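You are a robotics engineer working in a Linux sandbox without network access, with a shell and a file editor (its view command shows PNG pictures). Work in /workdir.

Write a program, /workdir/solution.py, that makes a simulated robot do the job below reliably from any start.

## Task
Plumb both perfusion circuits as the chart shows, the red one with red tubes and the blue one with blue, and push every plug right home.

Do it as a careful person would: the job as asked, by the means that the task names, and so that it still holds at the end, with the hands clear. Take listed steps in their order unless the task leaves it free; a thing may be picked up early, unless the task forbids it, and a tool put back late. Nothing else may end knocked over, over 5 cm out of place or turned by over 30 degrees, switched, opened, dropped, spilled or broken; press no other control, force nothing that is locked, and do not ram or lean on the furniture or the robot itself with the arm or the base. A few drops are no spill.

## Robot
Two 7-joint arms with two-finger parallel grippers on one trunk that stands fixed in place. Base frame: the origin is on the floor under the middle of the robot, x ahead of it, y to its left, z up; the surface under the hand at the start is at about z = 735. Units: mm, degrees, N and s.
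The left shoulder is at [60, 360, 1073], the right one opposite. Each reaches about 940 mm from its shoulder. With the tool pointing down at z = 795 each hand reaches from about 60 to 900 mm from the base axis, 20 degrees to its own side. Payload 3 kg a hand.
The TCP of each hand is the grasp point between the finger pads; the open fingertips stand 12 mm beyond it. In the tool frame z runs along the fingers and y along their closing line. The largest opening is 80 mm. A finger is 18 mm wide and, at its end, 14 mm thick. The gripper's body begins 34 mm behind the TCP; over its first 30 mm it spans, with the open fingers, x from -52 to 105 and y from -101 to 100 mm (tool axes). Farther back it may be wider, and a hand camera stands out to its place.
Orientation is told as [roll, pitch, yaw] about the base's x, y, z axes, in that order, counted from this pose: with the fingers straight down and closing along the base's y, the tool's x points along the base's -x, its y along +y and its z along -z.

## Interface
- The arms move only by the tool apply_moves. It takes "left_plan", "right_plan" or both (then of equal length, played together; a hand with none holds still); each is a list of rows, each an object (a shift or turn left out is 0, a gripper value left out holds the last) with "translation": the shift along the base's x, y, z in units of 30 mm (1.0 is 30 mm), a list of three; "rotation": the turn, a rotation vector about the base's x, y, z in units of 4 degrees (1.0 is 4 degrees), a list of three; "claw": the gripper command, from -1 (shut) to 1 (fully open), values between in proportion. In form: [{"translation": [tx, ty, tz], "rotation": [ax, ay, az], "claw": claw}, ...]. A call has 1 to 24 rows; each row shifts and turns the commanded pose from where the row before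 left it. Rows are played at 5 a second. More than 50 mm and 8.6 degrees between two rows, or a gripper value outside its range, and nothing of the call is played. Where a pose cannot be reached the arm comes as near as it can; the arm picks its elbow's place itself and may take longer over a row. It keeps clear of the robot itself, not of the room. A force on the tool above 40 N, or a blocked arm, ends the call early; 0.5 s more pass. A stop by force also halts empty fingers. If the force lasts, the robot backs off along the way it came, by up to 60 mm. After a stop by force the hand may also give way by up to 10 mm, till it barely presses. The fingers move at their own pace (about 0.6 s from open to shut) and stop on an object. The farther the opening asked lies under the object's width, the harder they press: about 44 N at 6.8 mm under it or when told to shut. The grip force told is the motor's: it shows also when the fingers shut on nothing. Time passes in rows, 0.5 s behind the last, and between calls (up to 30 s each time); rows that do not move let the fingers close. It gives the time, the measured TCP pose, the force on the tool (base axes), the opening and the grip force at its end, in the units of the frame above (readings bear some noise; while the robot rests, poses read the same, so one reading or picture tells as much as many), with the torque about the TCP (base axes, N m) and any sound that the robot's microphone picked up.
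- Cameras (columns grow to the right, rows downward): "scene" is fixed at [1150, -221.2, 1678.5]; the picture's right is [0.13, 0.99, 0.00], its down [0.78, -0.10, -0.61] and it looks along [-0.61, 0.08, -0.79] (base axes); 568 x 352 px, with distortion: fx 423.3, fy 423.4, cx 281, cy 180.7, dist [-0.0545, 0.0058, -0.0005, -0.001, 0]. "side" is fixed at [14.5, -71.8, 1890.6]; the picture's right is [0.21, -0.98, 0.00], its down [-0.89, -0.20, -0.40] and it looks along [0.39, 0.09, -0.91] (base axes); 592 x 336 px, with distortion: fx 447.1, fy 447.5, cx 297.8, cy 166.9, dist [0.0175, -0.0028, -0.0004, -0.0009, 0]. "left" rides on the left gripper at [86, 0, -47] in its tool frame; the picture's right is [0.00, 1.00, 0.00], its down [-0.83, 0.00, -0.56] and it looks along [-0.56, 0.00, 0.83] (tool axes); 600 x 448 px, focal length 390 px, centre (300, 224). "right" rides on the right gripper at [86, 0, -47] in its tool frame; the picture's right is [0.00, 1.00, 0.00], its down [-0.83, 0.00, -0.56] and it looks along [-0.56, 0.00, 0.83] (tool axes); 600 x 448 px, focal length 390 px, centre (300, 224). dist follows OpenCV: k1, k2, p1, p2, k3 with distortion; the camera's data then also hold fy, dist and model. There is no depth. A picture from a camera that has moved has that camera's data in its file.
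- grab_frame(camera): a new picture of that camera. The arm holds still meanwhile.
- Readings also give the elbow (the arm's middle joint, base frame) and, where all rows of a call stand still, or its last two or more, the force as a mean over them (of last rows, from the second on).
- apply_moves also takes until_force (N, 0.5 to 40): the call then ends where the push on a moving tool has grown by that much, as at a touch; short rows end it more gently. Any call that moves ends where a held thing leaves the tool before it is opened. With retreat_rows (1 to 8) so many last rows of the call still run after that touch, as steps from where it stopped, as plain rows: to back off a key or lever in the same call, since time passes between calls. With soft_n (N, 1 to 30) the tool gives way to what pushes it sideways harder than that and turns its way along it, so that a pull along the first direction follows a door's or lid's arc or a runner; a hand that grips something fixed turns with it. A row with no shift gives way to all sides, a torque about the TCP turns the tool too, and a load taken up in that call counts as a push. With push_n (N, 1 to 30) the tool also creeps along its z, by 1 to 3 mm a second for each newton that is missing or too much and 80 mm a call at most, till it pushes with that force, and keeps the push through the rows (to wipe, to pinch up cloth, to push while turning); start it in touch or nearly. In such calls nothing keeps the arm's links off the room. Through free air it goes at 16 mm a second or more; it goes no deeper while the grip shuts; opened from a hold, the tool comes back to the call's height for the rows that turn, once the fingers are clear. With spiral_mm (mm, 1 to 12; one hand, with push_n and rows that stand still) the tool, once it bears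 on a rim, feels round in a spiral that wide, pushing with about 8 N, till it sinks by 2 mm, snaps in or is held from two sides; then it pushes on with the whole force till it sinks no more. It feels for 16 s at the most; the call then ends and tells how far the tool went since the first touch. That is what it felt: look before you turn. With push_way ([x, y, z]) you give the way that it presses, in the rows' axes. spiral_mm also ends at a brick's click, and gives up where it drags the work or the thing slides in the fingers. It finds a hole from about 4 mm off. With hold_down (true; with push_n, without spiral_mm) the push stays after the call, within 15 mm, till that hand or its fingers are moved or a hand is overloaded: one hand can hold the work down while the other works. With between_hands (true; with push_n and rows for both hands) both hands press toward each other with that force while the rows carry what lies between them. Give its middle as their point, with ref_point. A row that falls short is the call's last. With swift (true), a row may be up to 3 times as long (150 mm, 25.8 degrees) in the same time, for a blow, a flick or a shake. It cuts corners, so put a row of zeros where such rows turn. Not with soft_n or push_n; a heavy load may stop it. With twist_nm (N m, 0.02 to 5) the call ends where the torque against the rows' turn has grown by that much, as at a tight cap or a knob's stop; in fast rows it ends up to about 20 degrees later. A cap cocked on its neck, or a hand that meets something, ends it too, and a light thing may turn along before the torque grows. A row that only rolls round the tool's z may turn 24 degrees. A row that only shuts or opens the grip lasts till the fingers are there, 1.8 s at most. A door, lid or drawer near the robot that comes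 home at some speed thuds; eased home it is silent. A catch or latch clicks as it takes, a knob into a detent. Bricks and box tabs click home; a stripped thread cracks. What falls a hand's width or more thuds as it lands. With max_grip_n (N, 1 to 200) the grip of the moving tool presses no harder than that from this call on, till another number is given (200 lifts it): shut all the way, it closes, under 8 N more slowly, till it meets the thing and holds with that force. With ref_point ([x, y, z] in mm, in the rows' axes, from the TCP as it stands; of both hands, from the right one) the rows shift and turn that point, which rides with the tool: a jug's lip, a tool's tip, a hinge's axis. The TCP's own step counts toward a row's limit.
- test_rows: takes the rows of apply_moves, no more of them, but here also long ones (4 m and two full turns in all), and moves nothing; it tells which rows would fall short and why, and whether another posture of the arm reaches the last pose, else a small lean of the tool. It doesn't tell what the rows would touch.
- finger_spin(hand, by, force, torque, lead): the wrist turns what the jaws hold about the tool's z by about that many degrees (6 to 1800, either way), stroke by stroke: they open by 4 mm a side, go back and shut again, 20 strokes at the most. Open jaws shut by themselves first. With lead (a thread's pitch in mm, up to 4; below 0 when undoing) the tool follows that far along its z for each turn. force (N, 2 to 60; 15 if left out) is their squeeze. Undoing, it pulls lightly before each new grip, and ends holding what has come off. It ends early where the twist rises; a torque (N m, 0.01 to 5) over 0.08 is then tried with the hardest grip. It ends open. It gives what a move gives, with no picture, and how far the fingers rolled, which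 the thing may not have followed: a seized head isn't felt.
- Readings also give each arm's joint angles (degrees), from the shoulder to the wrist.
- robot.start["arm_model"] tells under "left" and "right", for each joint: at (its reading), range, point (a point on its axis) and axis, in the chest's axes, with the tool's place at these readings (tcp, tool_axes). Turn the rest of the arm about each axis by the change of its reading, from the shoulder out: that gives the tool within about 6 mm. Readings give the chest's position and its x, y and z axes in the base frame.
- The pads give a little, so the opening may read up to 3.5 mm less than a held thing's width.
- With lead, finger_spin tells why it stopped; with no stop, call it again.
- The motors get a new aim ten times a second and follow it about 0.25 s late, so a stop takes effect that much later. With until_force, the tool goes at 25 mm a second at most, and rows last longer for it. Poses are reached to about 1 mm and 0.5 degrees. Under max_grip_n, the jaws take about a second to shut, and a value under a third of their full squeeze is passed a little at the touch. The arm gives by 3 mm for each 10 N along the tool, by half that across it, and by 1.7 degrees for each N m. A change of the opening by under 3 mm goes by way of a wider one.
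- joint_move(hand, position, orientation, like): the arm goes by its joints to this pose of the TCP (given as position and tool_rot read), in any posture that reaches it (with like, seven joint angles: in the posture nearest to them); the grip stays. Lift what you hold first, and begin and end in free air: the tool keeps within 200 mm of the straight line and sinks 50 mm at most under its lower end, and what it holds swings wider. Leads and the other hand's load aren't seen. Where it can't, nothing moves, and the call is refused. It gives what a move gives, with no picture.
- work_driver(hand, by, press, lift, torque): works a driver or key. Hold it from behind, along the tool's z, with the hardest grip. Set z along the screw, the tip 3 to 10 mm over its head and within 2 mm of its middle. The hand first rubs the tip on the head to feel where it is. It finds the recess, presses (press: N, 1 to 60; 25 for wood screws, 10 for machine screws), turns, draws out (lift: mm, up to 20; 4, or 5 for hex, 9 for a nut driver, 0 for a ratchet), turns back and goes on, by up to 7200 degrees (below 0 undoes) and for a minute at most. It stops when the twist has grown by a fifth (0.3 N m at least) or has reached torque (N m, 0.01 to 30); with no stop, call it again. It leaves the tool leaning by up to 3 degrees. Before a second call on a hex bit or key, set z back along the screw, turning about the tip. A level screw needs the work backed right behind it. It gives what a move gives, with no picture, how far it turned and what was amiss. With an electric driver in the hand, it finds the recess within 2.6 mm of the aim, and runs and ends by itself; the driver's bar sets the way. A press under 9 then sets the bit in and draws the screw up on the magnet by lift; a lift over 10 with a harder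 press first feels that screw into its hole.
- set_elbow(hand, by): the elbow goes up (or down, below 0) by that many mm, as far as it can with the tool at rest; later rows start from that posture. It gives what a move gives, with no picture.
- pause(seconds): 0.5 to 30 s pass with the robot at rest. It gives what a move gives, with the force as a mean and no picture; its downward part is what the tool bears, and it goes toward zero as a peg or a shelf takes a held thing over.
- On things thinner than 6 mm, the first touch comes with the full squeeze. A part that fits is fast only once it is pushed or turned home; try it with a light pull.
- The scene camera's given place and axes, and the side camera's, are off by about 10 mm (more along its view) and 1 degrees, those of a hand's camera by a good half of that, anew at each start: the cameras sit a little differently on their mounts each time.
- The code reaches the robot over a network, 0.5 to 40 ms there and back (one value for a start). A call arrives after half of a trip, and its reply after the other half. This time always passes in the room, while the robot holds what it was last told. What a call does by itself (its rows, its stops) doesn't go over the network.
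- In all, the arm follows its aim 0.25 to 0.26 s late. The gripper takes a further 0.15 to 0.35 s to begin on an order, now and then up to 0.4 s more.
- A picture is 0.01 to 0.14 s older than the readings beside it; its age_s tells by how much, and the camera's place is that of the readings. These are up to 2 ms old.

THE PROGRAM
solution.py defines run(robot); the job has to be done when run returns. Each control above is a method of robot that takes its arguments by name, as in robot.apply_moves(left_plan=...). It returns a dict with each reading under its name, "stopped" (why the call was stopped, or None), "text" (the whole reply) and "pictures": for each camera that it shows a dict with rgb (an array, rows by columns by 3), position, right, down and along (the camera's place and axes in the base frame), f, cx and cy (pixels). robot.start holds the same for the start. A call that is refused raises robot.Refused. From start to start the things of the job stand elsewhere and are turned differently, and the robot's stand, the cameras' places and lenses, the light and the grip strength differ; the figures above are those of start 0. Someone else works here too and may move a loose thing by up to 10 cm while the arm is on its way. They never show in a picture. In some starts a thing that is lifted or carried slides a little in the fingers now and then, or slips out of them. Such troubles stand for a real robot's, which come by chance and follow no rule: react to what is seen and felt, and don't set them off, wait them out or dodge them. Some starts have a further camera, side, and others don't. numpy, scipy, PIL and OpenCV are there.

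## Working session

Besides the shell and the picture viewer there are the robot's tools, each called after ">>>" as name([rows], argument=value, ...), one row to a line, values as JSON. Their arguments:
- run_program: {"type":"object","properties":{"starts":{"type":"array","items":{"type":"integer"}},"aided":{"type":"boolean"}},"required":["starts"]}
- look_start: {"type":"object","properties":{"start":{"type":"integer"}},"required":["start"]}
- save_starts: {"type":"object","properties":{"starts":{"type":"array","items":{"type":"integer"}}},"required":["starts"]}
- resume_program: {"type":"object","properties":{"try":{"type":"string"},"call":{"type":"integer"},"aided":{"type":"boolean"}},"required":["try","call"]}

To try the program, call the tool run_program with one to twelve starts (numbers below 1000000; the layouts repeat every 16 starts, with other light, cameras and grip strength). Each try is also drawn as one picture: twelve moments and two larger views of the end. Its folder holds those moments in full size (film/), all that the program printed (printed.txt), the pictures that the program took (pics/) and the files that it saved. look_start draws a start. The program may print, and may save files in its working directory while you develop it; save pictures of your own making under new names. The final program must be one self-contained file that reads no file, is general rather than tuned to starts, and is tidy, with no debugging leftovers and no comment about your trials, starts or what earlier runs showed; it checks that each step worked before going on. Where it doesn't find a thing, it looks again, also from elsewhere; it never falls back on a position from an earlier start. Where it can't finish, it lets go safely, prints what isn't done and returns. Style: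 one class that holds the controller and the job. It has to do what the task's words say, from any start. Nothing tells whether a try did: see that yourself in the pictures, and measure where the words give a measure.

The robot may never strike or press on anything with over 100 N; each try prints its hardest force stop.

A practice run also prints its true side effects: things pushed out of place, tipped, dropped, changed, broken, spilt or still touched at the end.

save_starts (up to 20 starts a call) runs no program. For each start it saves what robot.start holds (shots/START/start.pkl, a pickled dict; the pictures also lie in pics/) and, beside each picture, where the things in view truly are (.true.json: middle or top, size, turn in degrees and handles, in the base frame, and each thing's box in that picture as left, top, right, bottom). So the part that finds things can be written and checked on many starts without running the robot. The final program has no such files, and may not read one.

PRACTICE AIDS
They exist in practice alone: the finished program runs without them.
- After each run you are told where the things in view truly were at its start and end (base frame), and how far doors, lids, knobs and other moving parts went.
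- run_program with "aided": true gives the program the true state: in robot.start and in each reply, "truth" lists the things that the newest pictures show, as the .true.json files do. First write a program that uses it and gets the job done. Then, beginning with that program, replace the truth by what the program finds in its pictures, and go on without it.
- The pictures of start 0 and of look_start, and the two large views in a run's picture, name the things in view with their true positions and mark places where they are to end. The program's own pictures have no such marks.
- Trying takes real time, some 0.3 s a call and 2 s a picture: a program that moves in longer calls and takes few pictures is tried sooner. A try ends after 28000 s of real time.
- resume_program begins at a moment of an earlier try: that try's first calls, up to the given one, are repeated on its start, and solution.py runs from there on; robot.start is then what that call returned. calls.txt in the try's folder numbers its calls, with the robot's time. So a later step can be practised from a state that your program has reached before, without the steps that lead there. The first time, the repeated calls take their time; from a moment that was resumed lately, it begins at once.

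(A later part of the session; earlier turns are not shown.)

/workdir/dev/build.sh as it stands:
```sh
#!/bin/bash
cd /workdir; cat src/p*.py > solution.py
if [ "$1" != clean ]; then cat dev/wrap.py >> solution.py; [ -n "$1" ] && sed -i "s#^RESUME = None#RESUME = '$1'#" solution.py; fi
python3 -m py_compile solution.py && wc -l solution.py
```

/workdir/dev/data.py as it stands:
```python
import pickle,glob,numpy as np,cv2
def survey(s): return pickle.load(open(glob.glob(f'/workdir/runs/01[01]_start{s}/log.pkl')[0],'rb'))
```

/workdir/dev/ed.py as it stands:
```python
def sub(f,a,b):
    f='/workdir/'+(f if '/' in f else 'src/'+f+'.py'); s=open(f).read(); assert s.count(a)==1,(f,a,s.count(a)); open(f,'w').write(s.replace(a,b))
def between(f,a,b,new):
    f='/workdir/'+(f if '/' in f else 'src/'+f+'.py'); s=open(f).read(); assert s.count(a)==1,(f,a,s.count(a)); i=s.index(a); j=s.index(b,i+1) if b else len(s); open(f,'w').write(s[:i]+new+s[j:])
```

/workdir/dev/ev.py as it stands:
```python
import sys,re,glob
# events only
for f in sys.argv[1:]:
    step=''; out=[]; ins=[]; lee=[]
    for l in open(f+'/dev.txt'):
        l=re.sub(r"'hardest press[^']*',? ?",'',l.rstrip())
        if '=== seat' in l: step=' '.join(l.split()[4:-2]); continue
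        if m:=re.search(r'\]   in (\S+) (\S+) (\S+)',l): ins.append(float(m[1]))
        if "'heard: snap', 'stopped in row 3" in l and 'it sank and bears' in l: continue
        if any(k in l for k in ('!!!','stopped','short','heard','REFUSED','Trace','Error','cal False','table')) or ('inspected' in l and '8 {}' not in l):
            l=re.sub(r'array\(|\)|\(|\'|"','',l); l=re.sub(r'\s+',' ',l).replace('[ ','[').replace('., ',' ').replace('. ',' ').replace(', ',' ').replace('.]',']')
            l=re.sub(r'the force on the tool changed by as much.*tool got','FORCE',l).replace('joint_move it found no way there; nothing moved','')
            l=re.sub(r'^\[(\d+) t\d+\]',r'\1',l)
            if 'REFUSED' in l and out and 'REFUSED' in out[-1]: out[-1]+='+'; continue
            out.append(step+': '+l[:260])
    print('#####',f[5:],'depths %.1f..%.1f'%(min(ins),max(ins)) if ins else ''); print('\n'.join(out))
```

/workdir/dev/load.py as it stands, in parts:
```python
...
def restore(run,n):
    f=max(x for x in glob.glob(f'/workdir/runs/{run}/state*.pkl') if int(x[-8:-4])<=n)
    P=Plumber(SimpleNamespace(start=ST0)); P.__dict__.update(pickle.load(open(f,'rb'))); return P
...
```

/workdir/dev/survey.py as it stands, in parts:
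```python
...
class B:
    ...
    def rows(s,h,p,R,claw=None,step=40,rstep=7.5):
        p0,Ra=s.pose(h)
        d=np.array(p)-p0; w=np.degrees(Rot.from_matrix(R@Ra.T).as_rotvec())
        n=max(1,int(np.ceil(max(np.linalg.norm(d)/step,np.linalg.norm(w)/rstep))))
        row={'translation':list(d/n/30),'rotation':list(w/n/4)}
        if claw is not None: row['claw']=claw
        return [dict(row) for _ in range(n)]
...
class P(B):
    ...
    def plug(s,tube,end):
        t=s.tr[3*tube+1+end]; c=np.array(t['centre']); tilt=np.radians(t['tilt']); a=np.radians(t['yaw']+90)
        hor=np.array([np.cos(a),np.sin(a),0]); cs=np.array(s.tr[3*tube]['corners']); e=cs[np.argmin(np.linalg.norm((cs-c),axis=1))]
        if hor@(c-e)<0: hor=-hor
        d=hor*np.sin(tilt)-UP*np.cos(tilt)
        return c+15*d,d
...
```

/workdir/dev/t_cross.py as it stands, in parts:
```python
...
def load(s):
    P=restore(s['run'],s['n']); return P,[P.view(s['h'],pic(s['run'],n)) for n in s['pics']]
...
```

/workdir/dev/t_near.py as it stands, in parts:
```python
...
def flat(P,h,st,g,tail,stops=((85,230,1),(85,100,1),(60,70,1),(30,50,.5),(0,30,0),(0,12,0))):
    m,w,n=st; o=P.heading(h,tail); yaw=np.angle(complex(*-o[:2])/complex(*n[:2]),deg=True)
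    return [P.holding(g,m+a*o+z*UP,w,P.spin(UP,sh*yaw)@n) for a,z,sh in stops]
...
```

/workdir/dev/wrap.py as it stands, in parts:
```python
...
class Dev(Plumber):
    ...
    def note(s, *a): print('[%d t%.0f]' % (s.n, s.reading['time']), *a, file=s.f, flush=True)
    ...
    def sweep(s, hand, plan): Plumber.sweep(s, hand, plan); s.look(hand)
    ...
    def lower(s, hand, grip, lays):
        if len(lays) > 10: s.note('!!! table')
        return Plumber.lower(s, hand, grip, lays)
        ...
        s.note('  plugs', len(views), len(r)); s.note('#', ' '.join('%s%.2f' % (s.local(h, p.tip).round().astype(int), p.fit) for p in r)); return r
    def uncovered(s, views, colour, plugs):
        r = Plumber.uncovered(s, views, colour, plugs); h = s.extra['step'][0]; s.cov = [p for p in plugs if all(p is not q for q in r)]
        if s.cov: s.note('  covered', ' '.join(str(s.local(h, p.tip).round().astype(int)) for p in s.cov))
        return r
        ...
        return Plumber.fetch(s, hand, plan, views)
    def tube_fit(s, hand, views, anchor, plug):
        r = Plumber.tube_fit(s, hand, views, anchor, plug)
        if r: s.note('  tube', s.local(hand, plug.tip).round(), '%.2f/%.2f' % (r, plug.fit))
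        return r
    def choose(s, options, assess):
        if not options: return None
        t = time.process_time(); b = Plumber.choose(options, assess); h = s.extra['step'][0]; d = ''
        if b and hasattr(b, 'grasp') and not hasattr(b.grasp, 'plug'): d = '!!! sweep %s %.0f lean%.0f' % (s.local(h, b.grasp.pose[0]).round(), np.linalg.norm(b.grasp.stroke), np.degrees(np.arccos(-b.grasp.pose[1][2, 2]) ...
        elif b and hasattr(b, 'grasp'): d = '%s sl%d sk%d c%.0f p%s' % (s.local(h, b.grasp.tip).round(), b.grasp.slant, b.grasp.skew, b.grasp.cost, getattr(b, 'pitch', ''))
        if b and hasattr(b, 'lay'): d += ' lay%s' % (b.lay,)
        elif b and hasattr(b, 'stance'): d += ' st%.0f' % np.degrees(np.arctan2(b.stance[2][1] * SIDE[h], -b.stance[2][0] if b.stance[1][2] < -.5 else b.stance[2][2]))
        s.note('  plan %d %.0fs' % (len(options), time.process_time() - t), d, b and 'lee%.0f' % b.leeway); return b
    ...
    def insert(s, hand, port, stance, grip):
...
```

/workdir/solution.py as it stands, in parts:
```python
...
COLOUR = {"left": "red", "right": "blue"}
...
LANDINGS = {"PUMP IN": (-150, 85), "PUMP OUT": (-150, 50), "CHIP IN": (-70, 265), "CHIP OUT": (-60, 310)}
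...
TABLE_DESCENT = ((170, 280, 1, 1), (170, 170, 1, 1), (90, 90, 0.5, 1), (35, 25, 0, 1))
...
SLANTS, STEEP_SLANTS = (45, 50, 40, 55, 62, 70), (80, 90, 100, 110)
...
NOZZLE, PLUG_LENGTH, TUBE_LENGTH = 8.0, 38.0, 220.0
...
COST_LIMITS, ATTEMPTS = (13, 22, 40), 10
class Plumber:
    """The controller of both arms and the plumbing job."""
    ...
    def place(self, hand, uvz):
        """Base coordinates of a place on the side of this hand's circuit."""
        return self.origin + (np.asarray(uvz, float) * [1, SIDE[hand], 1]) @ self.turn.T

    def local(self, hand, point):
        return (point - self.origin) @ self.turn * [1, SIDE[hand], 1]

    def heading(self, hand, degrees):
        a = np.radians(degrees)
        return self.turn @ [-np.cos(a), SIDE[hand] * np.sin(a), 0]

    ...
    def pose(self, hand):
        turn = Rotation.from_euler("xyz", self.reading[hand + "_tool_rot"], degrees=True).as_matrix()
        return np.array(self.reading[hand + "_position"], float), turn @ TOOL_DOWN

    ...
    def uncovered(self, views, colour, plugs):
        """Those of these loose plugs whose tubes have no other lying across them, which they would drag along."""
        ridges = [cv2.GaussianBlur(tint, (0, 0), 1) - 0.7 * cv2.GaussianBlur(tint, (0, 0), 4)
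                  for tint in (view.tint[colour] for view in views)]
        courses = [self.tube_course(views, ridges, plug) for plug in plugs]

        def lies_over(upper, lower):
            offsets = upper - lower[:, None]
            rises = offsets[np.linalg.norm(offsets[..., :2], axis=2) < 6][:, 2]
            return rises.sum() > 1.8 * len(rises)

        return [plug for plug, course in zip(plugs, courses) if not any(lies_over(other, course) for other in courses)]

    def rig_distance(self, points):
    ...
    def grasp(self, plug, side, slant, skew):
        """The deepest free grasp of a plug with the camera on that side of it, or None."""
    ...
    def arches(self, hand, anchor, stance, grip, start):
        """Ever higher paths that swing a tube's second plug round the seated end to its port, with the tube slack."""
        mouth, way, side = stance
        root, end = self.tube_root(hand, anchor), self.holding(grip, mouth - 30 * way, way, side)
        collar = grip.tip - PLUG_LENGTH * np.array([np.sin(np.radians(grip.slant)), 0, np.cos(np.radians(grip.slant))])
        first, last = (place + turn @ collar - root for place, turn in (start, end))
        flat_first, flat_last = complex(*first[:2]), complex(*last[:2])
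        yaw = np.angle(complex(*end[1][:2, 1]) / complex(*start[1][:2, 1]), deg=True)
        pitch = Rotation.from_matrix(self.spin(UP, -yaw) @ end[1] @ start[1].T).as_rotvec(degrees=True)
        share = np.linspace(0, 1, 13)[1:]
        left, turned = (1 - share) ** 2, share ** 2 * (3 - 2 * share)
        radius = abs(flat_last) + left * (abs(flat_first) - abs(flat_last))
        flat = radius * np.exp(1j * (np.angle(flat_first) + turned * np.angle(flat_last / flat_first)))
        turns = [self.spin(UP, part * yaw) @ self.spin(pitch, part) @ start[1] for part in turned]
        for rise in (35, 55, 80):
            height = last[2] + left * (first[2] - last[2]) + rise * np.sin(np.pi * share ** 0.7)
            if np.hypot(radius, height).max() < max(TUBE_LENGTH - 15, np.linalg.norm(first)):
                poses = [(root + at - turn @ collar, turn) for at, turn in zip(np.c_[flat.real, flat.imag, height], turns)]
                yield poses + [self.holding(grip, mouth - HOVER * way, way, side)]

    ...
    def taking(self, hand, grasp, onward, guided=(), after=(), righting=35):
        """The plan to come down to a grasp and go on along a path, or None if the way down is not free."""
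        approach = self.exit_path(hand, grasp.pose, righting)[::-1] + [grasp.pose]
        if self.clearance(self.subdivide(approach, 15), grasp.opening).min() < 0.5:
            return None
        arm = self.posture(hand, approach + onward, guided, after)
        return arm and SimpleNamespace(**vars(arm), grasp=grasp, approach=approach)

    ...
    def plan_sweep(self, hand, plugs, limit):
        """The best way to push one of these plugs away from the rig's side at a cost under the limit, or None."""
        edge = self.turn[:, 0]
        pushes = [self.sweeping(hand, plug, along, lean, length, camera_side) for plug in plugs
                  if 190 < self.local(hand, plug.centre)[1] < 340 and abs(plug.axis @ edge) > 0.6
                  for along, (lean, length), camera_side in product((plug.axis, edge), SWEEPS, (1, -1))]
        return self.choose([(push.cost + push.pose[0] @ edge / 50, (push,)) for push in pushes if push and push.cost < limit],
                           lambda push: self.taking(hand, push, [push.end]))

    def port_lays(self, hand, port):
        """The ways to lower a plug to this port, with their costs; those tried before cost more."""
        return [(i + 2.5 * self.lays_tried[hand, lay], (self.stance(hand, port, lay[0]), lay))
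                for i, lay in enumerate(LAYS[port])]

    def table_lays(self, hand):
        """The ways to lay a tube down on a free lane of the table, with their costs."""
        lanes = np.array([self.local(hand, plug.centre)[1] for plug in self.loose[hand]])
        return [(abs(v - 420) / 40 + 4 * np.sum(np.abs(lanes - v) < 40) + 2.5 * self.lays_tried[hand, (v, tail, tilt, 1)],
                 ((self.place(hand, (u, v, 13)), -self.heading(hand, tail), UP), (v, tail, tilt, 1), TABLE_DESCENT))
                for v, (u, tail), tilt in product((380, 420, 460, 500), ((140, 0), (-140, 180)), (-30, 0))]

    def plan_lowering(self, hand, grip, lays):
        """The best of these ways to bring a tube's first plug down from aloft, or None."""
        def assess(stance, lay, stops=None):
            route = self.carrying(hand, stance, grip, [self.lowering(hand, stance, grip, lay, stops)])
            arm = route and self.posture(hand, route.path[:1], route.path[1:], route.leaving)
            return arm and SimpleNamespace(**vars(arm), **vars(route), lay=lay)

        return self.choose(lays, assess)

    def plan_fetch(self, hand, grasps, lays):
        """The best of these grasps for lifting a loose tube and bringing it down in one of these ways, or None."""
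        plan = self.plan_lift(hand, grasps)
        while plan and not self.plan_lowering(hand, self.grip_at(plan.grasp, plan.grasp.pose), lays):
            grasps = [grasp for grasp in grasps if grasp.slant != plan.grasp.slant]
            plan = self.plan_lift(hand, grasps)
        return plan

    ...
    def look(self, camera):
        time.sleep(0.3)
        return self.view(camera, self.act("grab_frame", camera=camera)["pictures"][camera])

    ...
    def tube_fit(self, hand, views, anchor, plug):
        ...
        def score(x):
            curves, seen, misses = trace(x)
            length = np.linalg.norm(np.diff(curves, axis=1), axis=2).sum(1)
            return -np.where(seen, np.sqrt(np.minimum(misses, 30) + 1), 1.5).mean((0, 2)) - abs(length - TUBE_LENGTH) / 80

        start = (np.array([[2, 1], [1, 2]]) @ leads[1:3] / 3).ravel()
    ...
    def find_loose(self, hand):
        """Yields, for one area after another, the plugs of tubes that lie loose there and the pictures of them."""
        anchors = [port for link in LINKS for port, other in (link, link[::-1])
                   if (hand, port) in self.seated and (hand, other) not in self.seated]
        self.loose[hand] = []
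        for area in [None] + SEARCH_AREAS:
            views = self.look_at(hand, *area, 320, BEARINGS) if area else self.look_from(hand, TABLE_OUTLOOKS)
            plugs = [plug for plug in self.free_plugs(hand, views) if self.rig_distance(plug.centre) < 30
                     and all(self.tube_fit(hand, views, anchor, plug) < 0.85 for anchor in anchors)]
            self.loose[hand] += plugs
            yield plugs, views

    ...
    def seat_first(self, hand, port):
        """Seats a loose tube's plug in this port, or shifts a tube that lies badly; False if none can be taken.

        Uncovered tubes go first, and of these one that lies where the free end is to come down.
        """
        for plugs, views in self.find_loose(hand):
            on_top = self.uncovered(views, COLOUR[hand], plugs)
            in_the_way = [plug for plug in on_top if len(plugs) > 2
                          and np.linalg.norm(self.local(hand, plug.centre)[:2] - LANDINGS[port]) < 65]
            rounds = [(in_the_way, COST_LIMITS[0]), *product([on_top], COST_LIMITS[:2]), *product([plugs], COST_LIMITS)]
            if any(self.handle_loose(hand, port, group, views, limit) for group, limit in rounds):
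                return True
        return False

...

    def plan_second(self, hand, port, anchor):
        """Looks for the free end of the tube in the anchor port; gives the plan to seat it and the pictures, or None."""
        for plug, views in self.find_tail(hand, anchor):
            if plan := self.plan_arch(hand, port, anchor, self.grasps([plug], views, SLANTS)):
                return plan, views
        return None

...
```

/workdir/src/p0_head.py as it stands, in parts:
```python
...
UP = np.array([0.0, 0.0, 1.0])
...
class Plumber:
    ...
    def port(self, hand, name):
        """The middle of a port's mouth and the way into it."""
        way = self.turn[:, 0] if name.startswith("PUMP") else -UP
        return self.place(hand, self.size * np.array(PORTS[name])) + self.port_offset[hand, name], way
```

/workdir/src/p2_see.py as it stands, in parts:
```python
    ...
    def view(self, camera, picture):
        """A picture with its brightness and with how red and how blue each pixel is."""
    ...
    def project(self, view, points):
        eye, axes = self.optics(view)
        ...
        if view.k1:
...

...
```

View /workdir/runs/029_start113/film.png

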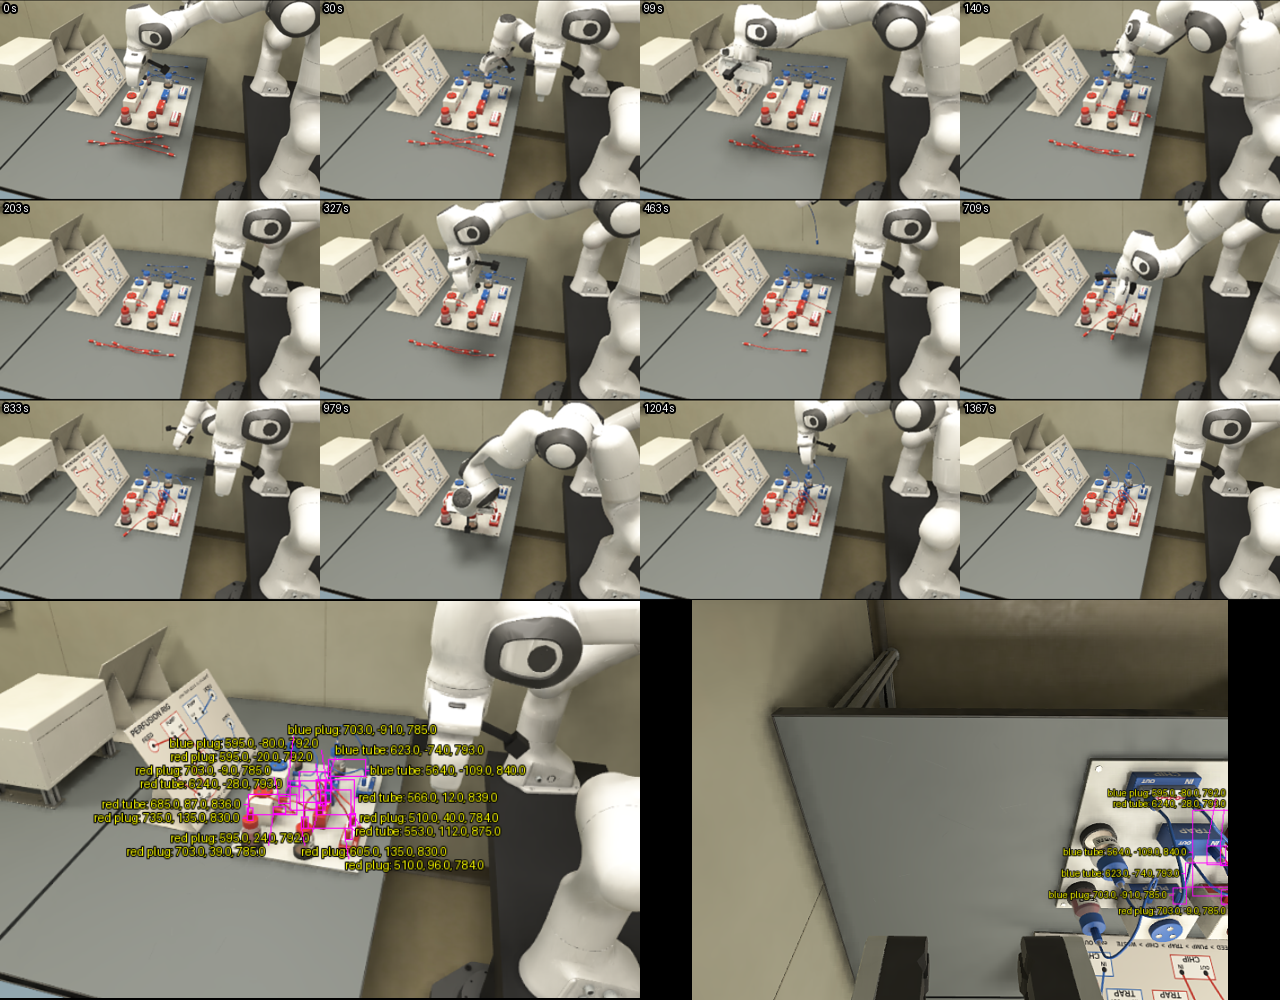

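```bash
cd /workdir; grep -E "seat l WASTE|first touch|  in |picked|pop|short" runs/029_start113/dev.txt | sed -n '/seat l WASTE #1/,$p' | cut -c1-190; grep -v "\] #" runs/029_start113/dev.txt | sed -n '/seat l PUMP IN #1/,/seat l FEED #1/p;/seat l PUMP OUT #1/,/seat r PUMP OUT #1/p' | cut -c1-170; cat > /tmp/t.py <<'E'
exec(open('/workdir/dev/load.py').read())
run='029_start113'; P=restore(run,9999); D=[pickle.load(open(f,'rb')) for f in sorted(glob.glob(f'/workdir/runs/{run}/log/*'))]
D=[d for d in D if d['cam']=='left' and d['tag']=='inspect']; rows=[]
for k in range(0,len(D),10):
    ims=[]
    for i in (1,2,7,8,9):
        d=D[k+i]; v=P.view('left',d); m=P.port('left','WASTE')[0]; x,y=P.project(v,m+12*UP).astype(int); im=np.pad(d['rgb'],((45,45),(45,45),(0,0)))[max(y,0):,max(x,0):][:90,:90]
        im=cv2.resize(im,(360,360),interpolation=cv2.INTER_CUBIC)
        for z in (0,22,30): cv2.circle(im,tuple(((P.project(v,m+z*UP)-[x,y]+45.5)*4).astype(int)),2,(0,255,0),-1)
        ims.append(im)
    rows.append(np.hstack(ims))
cv2.imwrite('/workdir/v/c.png',np.vstack(rows)[...,::-1])
E
python3 /tmp/t.py
```

```text
[492 t926] === seat l WASTE #1 cpu 174
[508 t960]   picked 0.91 w 11.9 
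[524 t979]     apply_moves ['the left tool went since the first touch: [0.9, -1.3, -6.6]', 'heard: snap', 'stopped in row 3 (left hand): it sank and bears again, or is held from two sides; t
[524 t979]   in 4.5 -1.4 1.0 w 11.8
[541 t1015]   picked 0.97 w 11.5 
[558 t1041]     apply_moves ['the right tool went since the first touch: [-0.3, 0.1, -5.4]', 'heard: snap', 'stopped in row 3 (right hand): it sank and bears again, or is held from two sides
[558 t1041]   in 8.6 -0.9 -0.4 w 11.5
[574 t1075]   picked 0.90 w 12.1 
[590 t1092]     apply_moves ['the right tool went since the first touch: [-0.1, -0.4, -5.3]', 'heard: snap', 'stopped in row 3 (right hand): it sank and bears again, or is held from two side
[590 t1092]   in 7.5 0.4 -0.1 w 12.0
[613 t1127] # seat l WASTE (2.2, 1.5)
[634 t1162] === seat l WASTE #2 cpu 204
[642 t1177]   picked 0.00 w 11.7 
[644 t1179]     short [ 1.7  0.2 -6.1] [   4.   27.   12.  122.   69.   38. -129.] [1.0, 2.1, 2.3]
[645 t1185]     apply_moves ['the left tool went since the first touch: [0.2, 0.2, -1.5]', 'stopped in row 3 (left hand): it sank and bears again, or is held from two sides; the commanded po
[646 t1186]     apply_moves ['heard: pop']
[648 t1196]     apply_moves ['the left tool went since the first touch: [0.6, -1.6, -7.6]', 'heard: snap', 'stopped in row 3 (left hand): it sank and bears again, or is held from two sides; 
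[648 t1196]   in 6.9 1.9 1.6 w 11.8
[670 t1230] # seat l WASTE (3.0, 0.93)
[691 t1263] === seat l WASTE #3 cpu 210
[699 t1278]   picked 0.00 w 11.7 
[701 t1281]     short [ 1.8  0.8 -4.5] [  11.   27.    3.  122.   76.   44. -135.] [0.7, -2.6, 4.4]
[702 t1288]     apply_moves ['the left tool went since the first touch: [0.0, 0.2, -4.6]', 'stopped in row 3 (left hand): it sank and bears again, or is held from two sides; the commanded po
[703 t1289]     apply_moves ['heard: pop']
[705 t1296]     apply_moves ['the left tool went since the first touch: [0.4, -2.3, -7.7]', 'heard: snap', 'stopped in row 3 (left hand): it sank and bears again, or is held from two sides; 
[705 t1296]   in 7.4 0.2 0.8 w 11.6
[727 t1329] # seat l WASTE (0.6, 0.55)
[25 t37] === seat l PUMP IN #1 cpu 5
[32 t49]   plugs 3 8
[32 t49]   covered [-128  301    6] [-160  340    7] [-86 235   7] [128 302   6] [161 264   6]
[32 t49]   plan 39 2s  None
[32 t49]   plan 39 2s  None
[32 t49]   plan 9 0s !!! sweep [-20. 275.  16.] 112 lean8 lee22
[37 t76]     apply_moves ["stopped in row 20 (left hand): the force on the tool changed by as much as was asked; the commanded pose now lies on the row's line, as far alo
[37 t76]     short [  7.3 -56.8   0.3] [ 13.  35.  -4. 123. -10.  27. -52.] [-0.9, 0.6, 4.3]
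[40 t80] === seat l PUMP IN #2 cpu 19
[46 t87]   plugs 3 10
[46 t87]   covered [-160  336    7] [-89 296   6] [235 343   6]
[46 t87]   plan 81 1s [147. 284.   7.] sl50 sk0 c2 p0 lee7
[46 t87]   plan 3 0s  lay(15, 0, -35, 1) lee20
[55 t111]   picked 0.90 w 11.6 
[59 t119]   plan 3 0s  lay(15, 0, -35, 1) lee35
[69 t132]     apply_moves ['the left tool went since the first touch: [6.0, 0.0, 0.3]', 'heard: snap', 'stopped in row 3 (left hand): it sank and bears again, or is held 
[69 t132]   in 9.1 -0.2 0.2 w 11.6
[71 t137] === seat l FEED #1 cpu 32
[171 t320] === seat l PUMP OUT #1 cpu 59
[179 t331]   plugs 3 7
[179 t331]   covered [-96 332   6] [-161  336    6]
[179 t331]   plan 24 1s  None
[179 t331]   plan 24 1s  None
[179 t331]   plan 36 1s  None
[179 t331]   plan 36 1s  None
[179 t331]   plan 84 1s [-161.  336.    6.] sl55 sk0 c2 p25 lee14
[179 t331]   plan 3 0s  lay(0, 7, -35, 1) lee21
[179 t331] !!! lifts a covered tube
[187 t362]   picked 0.91 w 11.7 
[191 t369]   plan 3 0s  lay(0, 7, -35, 1) lee23
[203 t388]     apply_moves ['the left tool went since the first touch: [6.1, 0.1, 0.2]', 'heard: snap', 'stopped in row 3 (left hand): it sank and bears again, or is held
[203 t388]   in 10.5 0.4 0.6 w 11.7
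[212 t408]   plugs 3 2
[212 t408]   tube [-123.  159.   38.] 0.58/0.84
[212 t408]   tube [-191.   32.    3.] 1.00/0.83
[212 t408]   plan 152 0s [-191.   32.    3.] sl45 sk0 c0 p st-0 lee23
[214 t418] === seat r PUMP OUT #1 cpu 89
```

View /workdir/v/c.png

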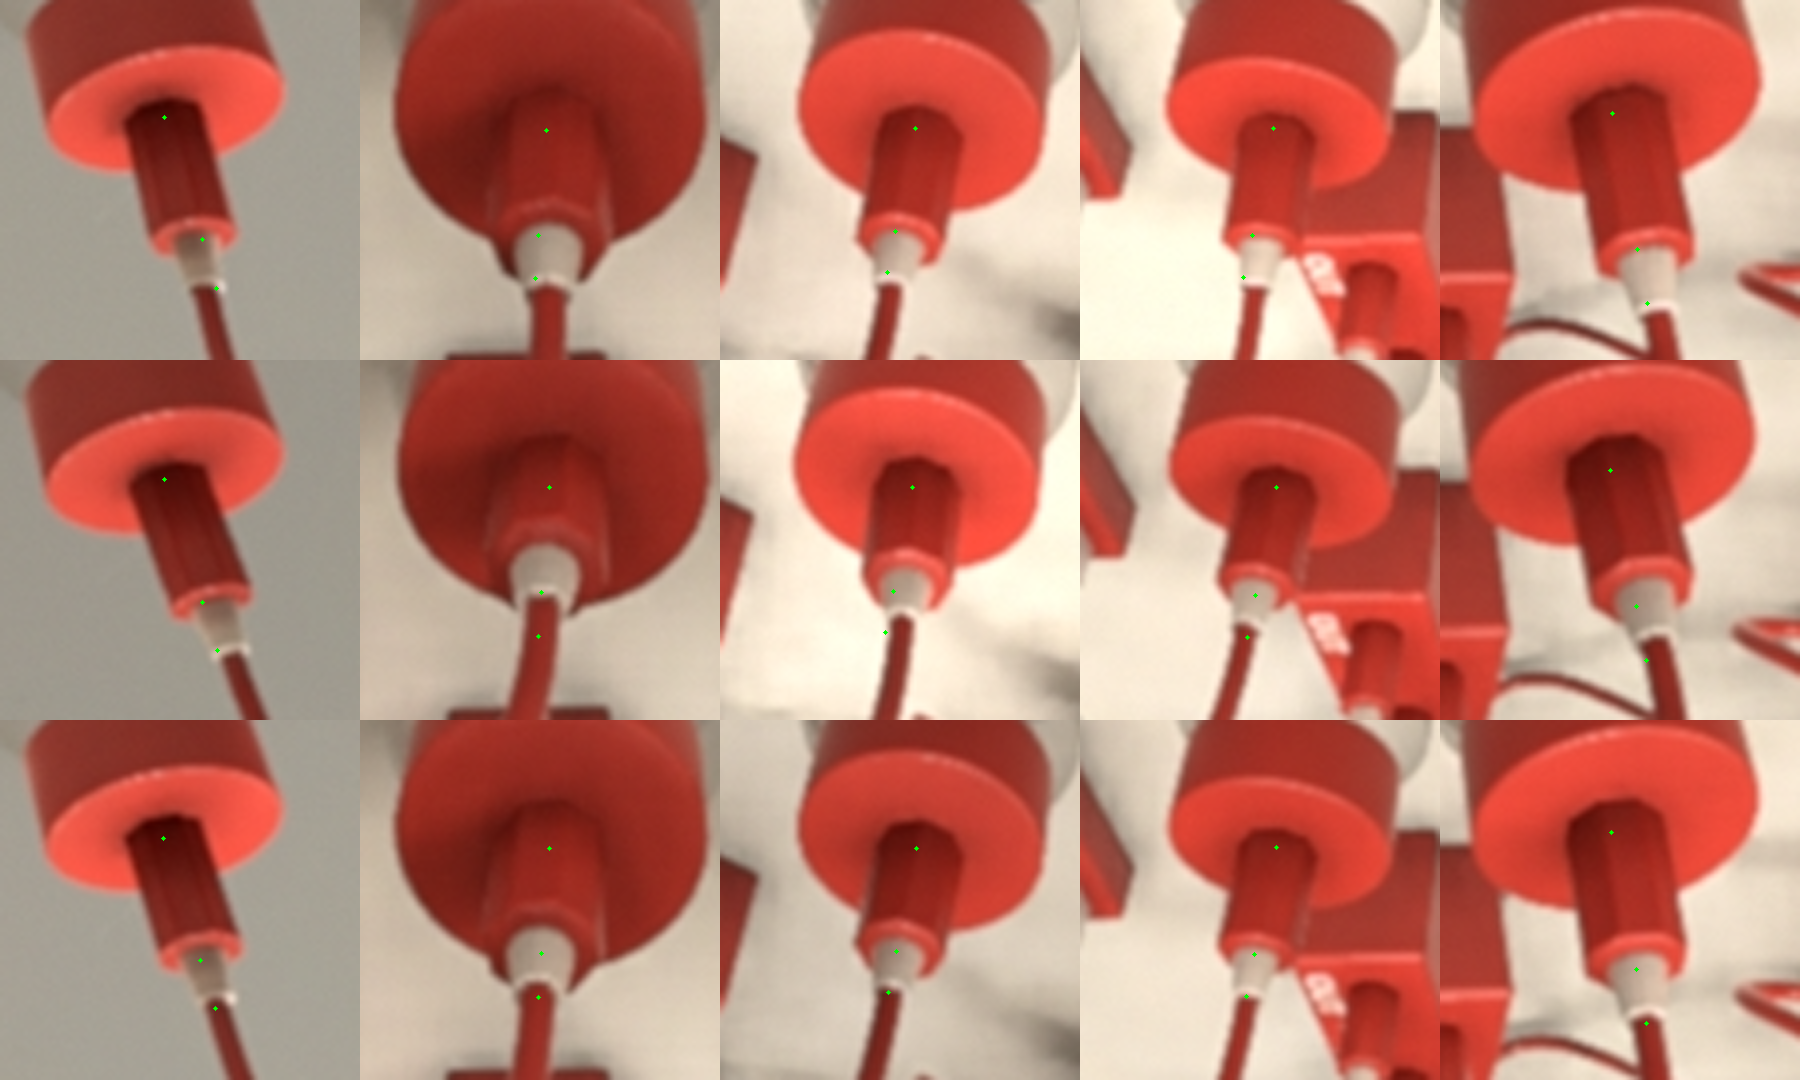

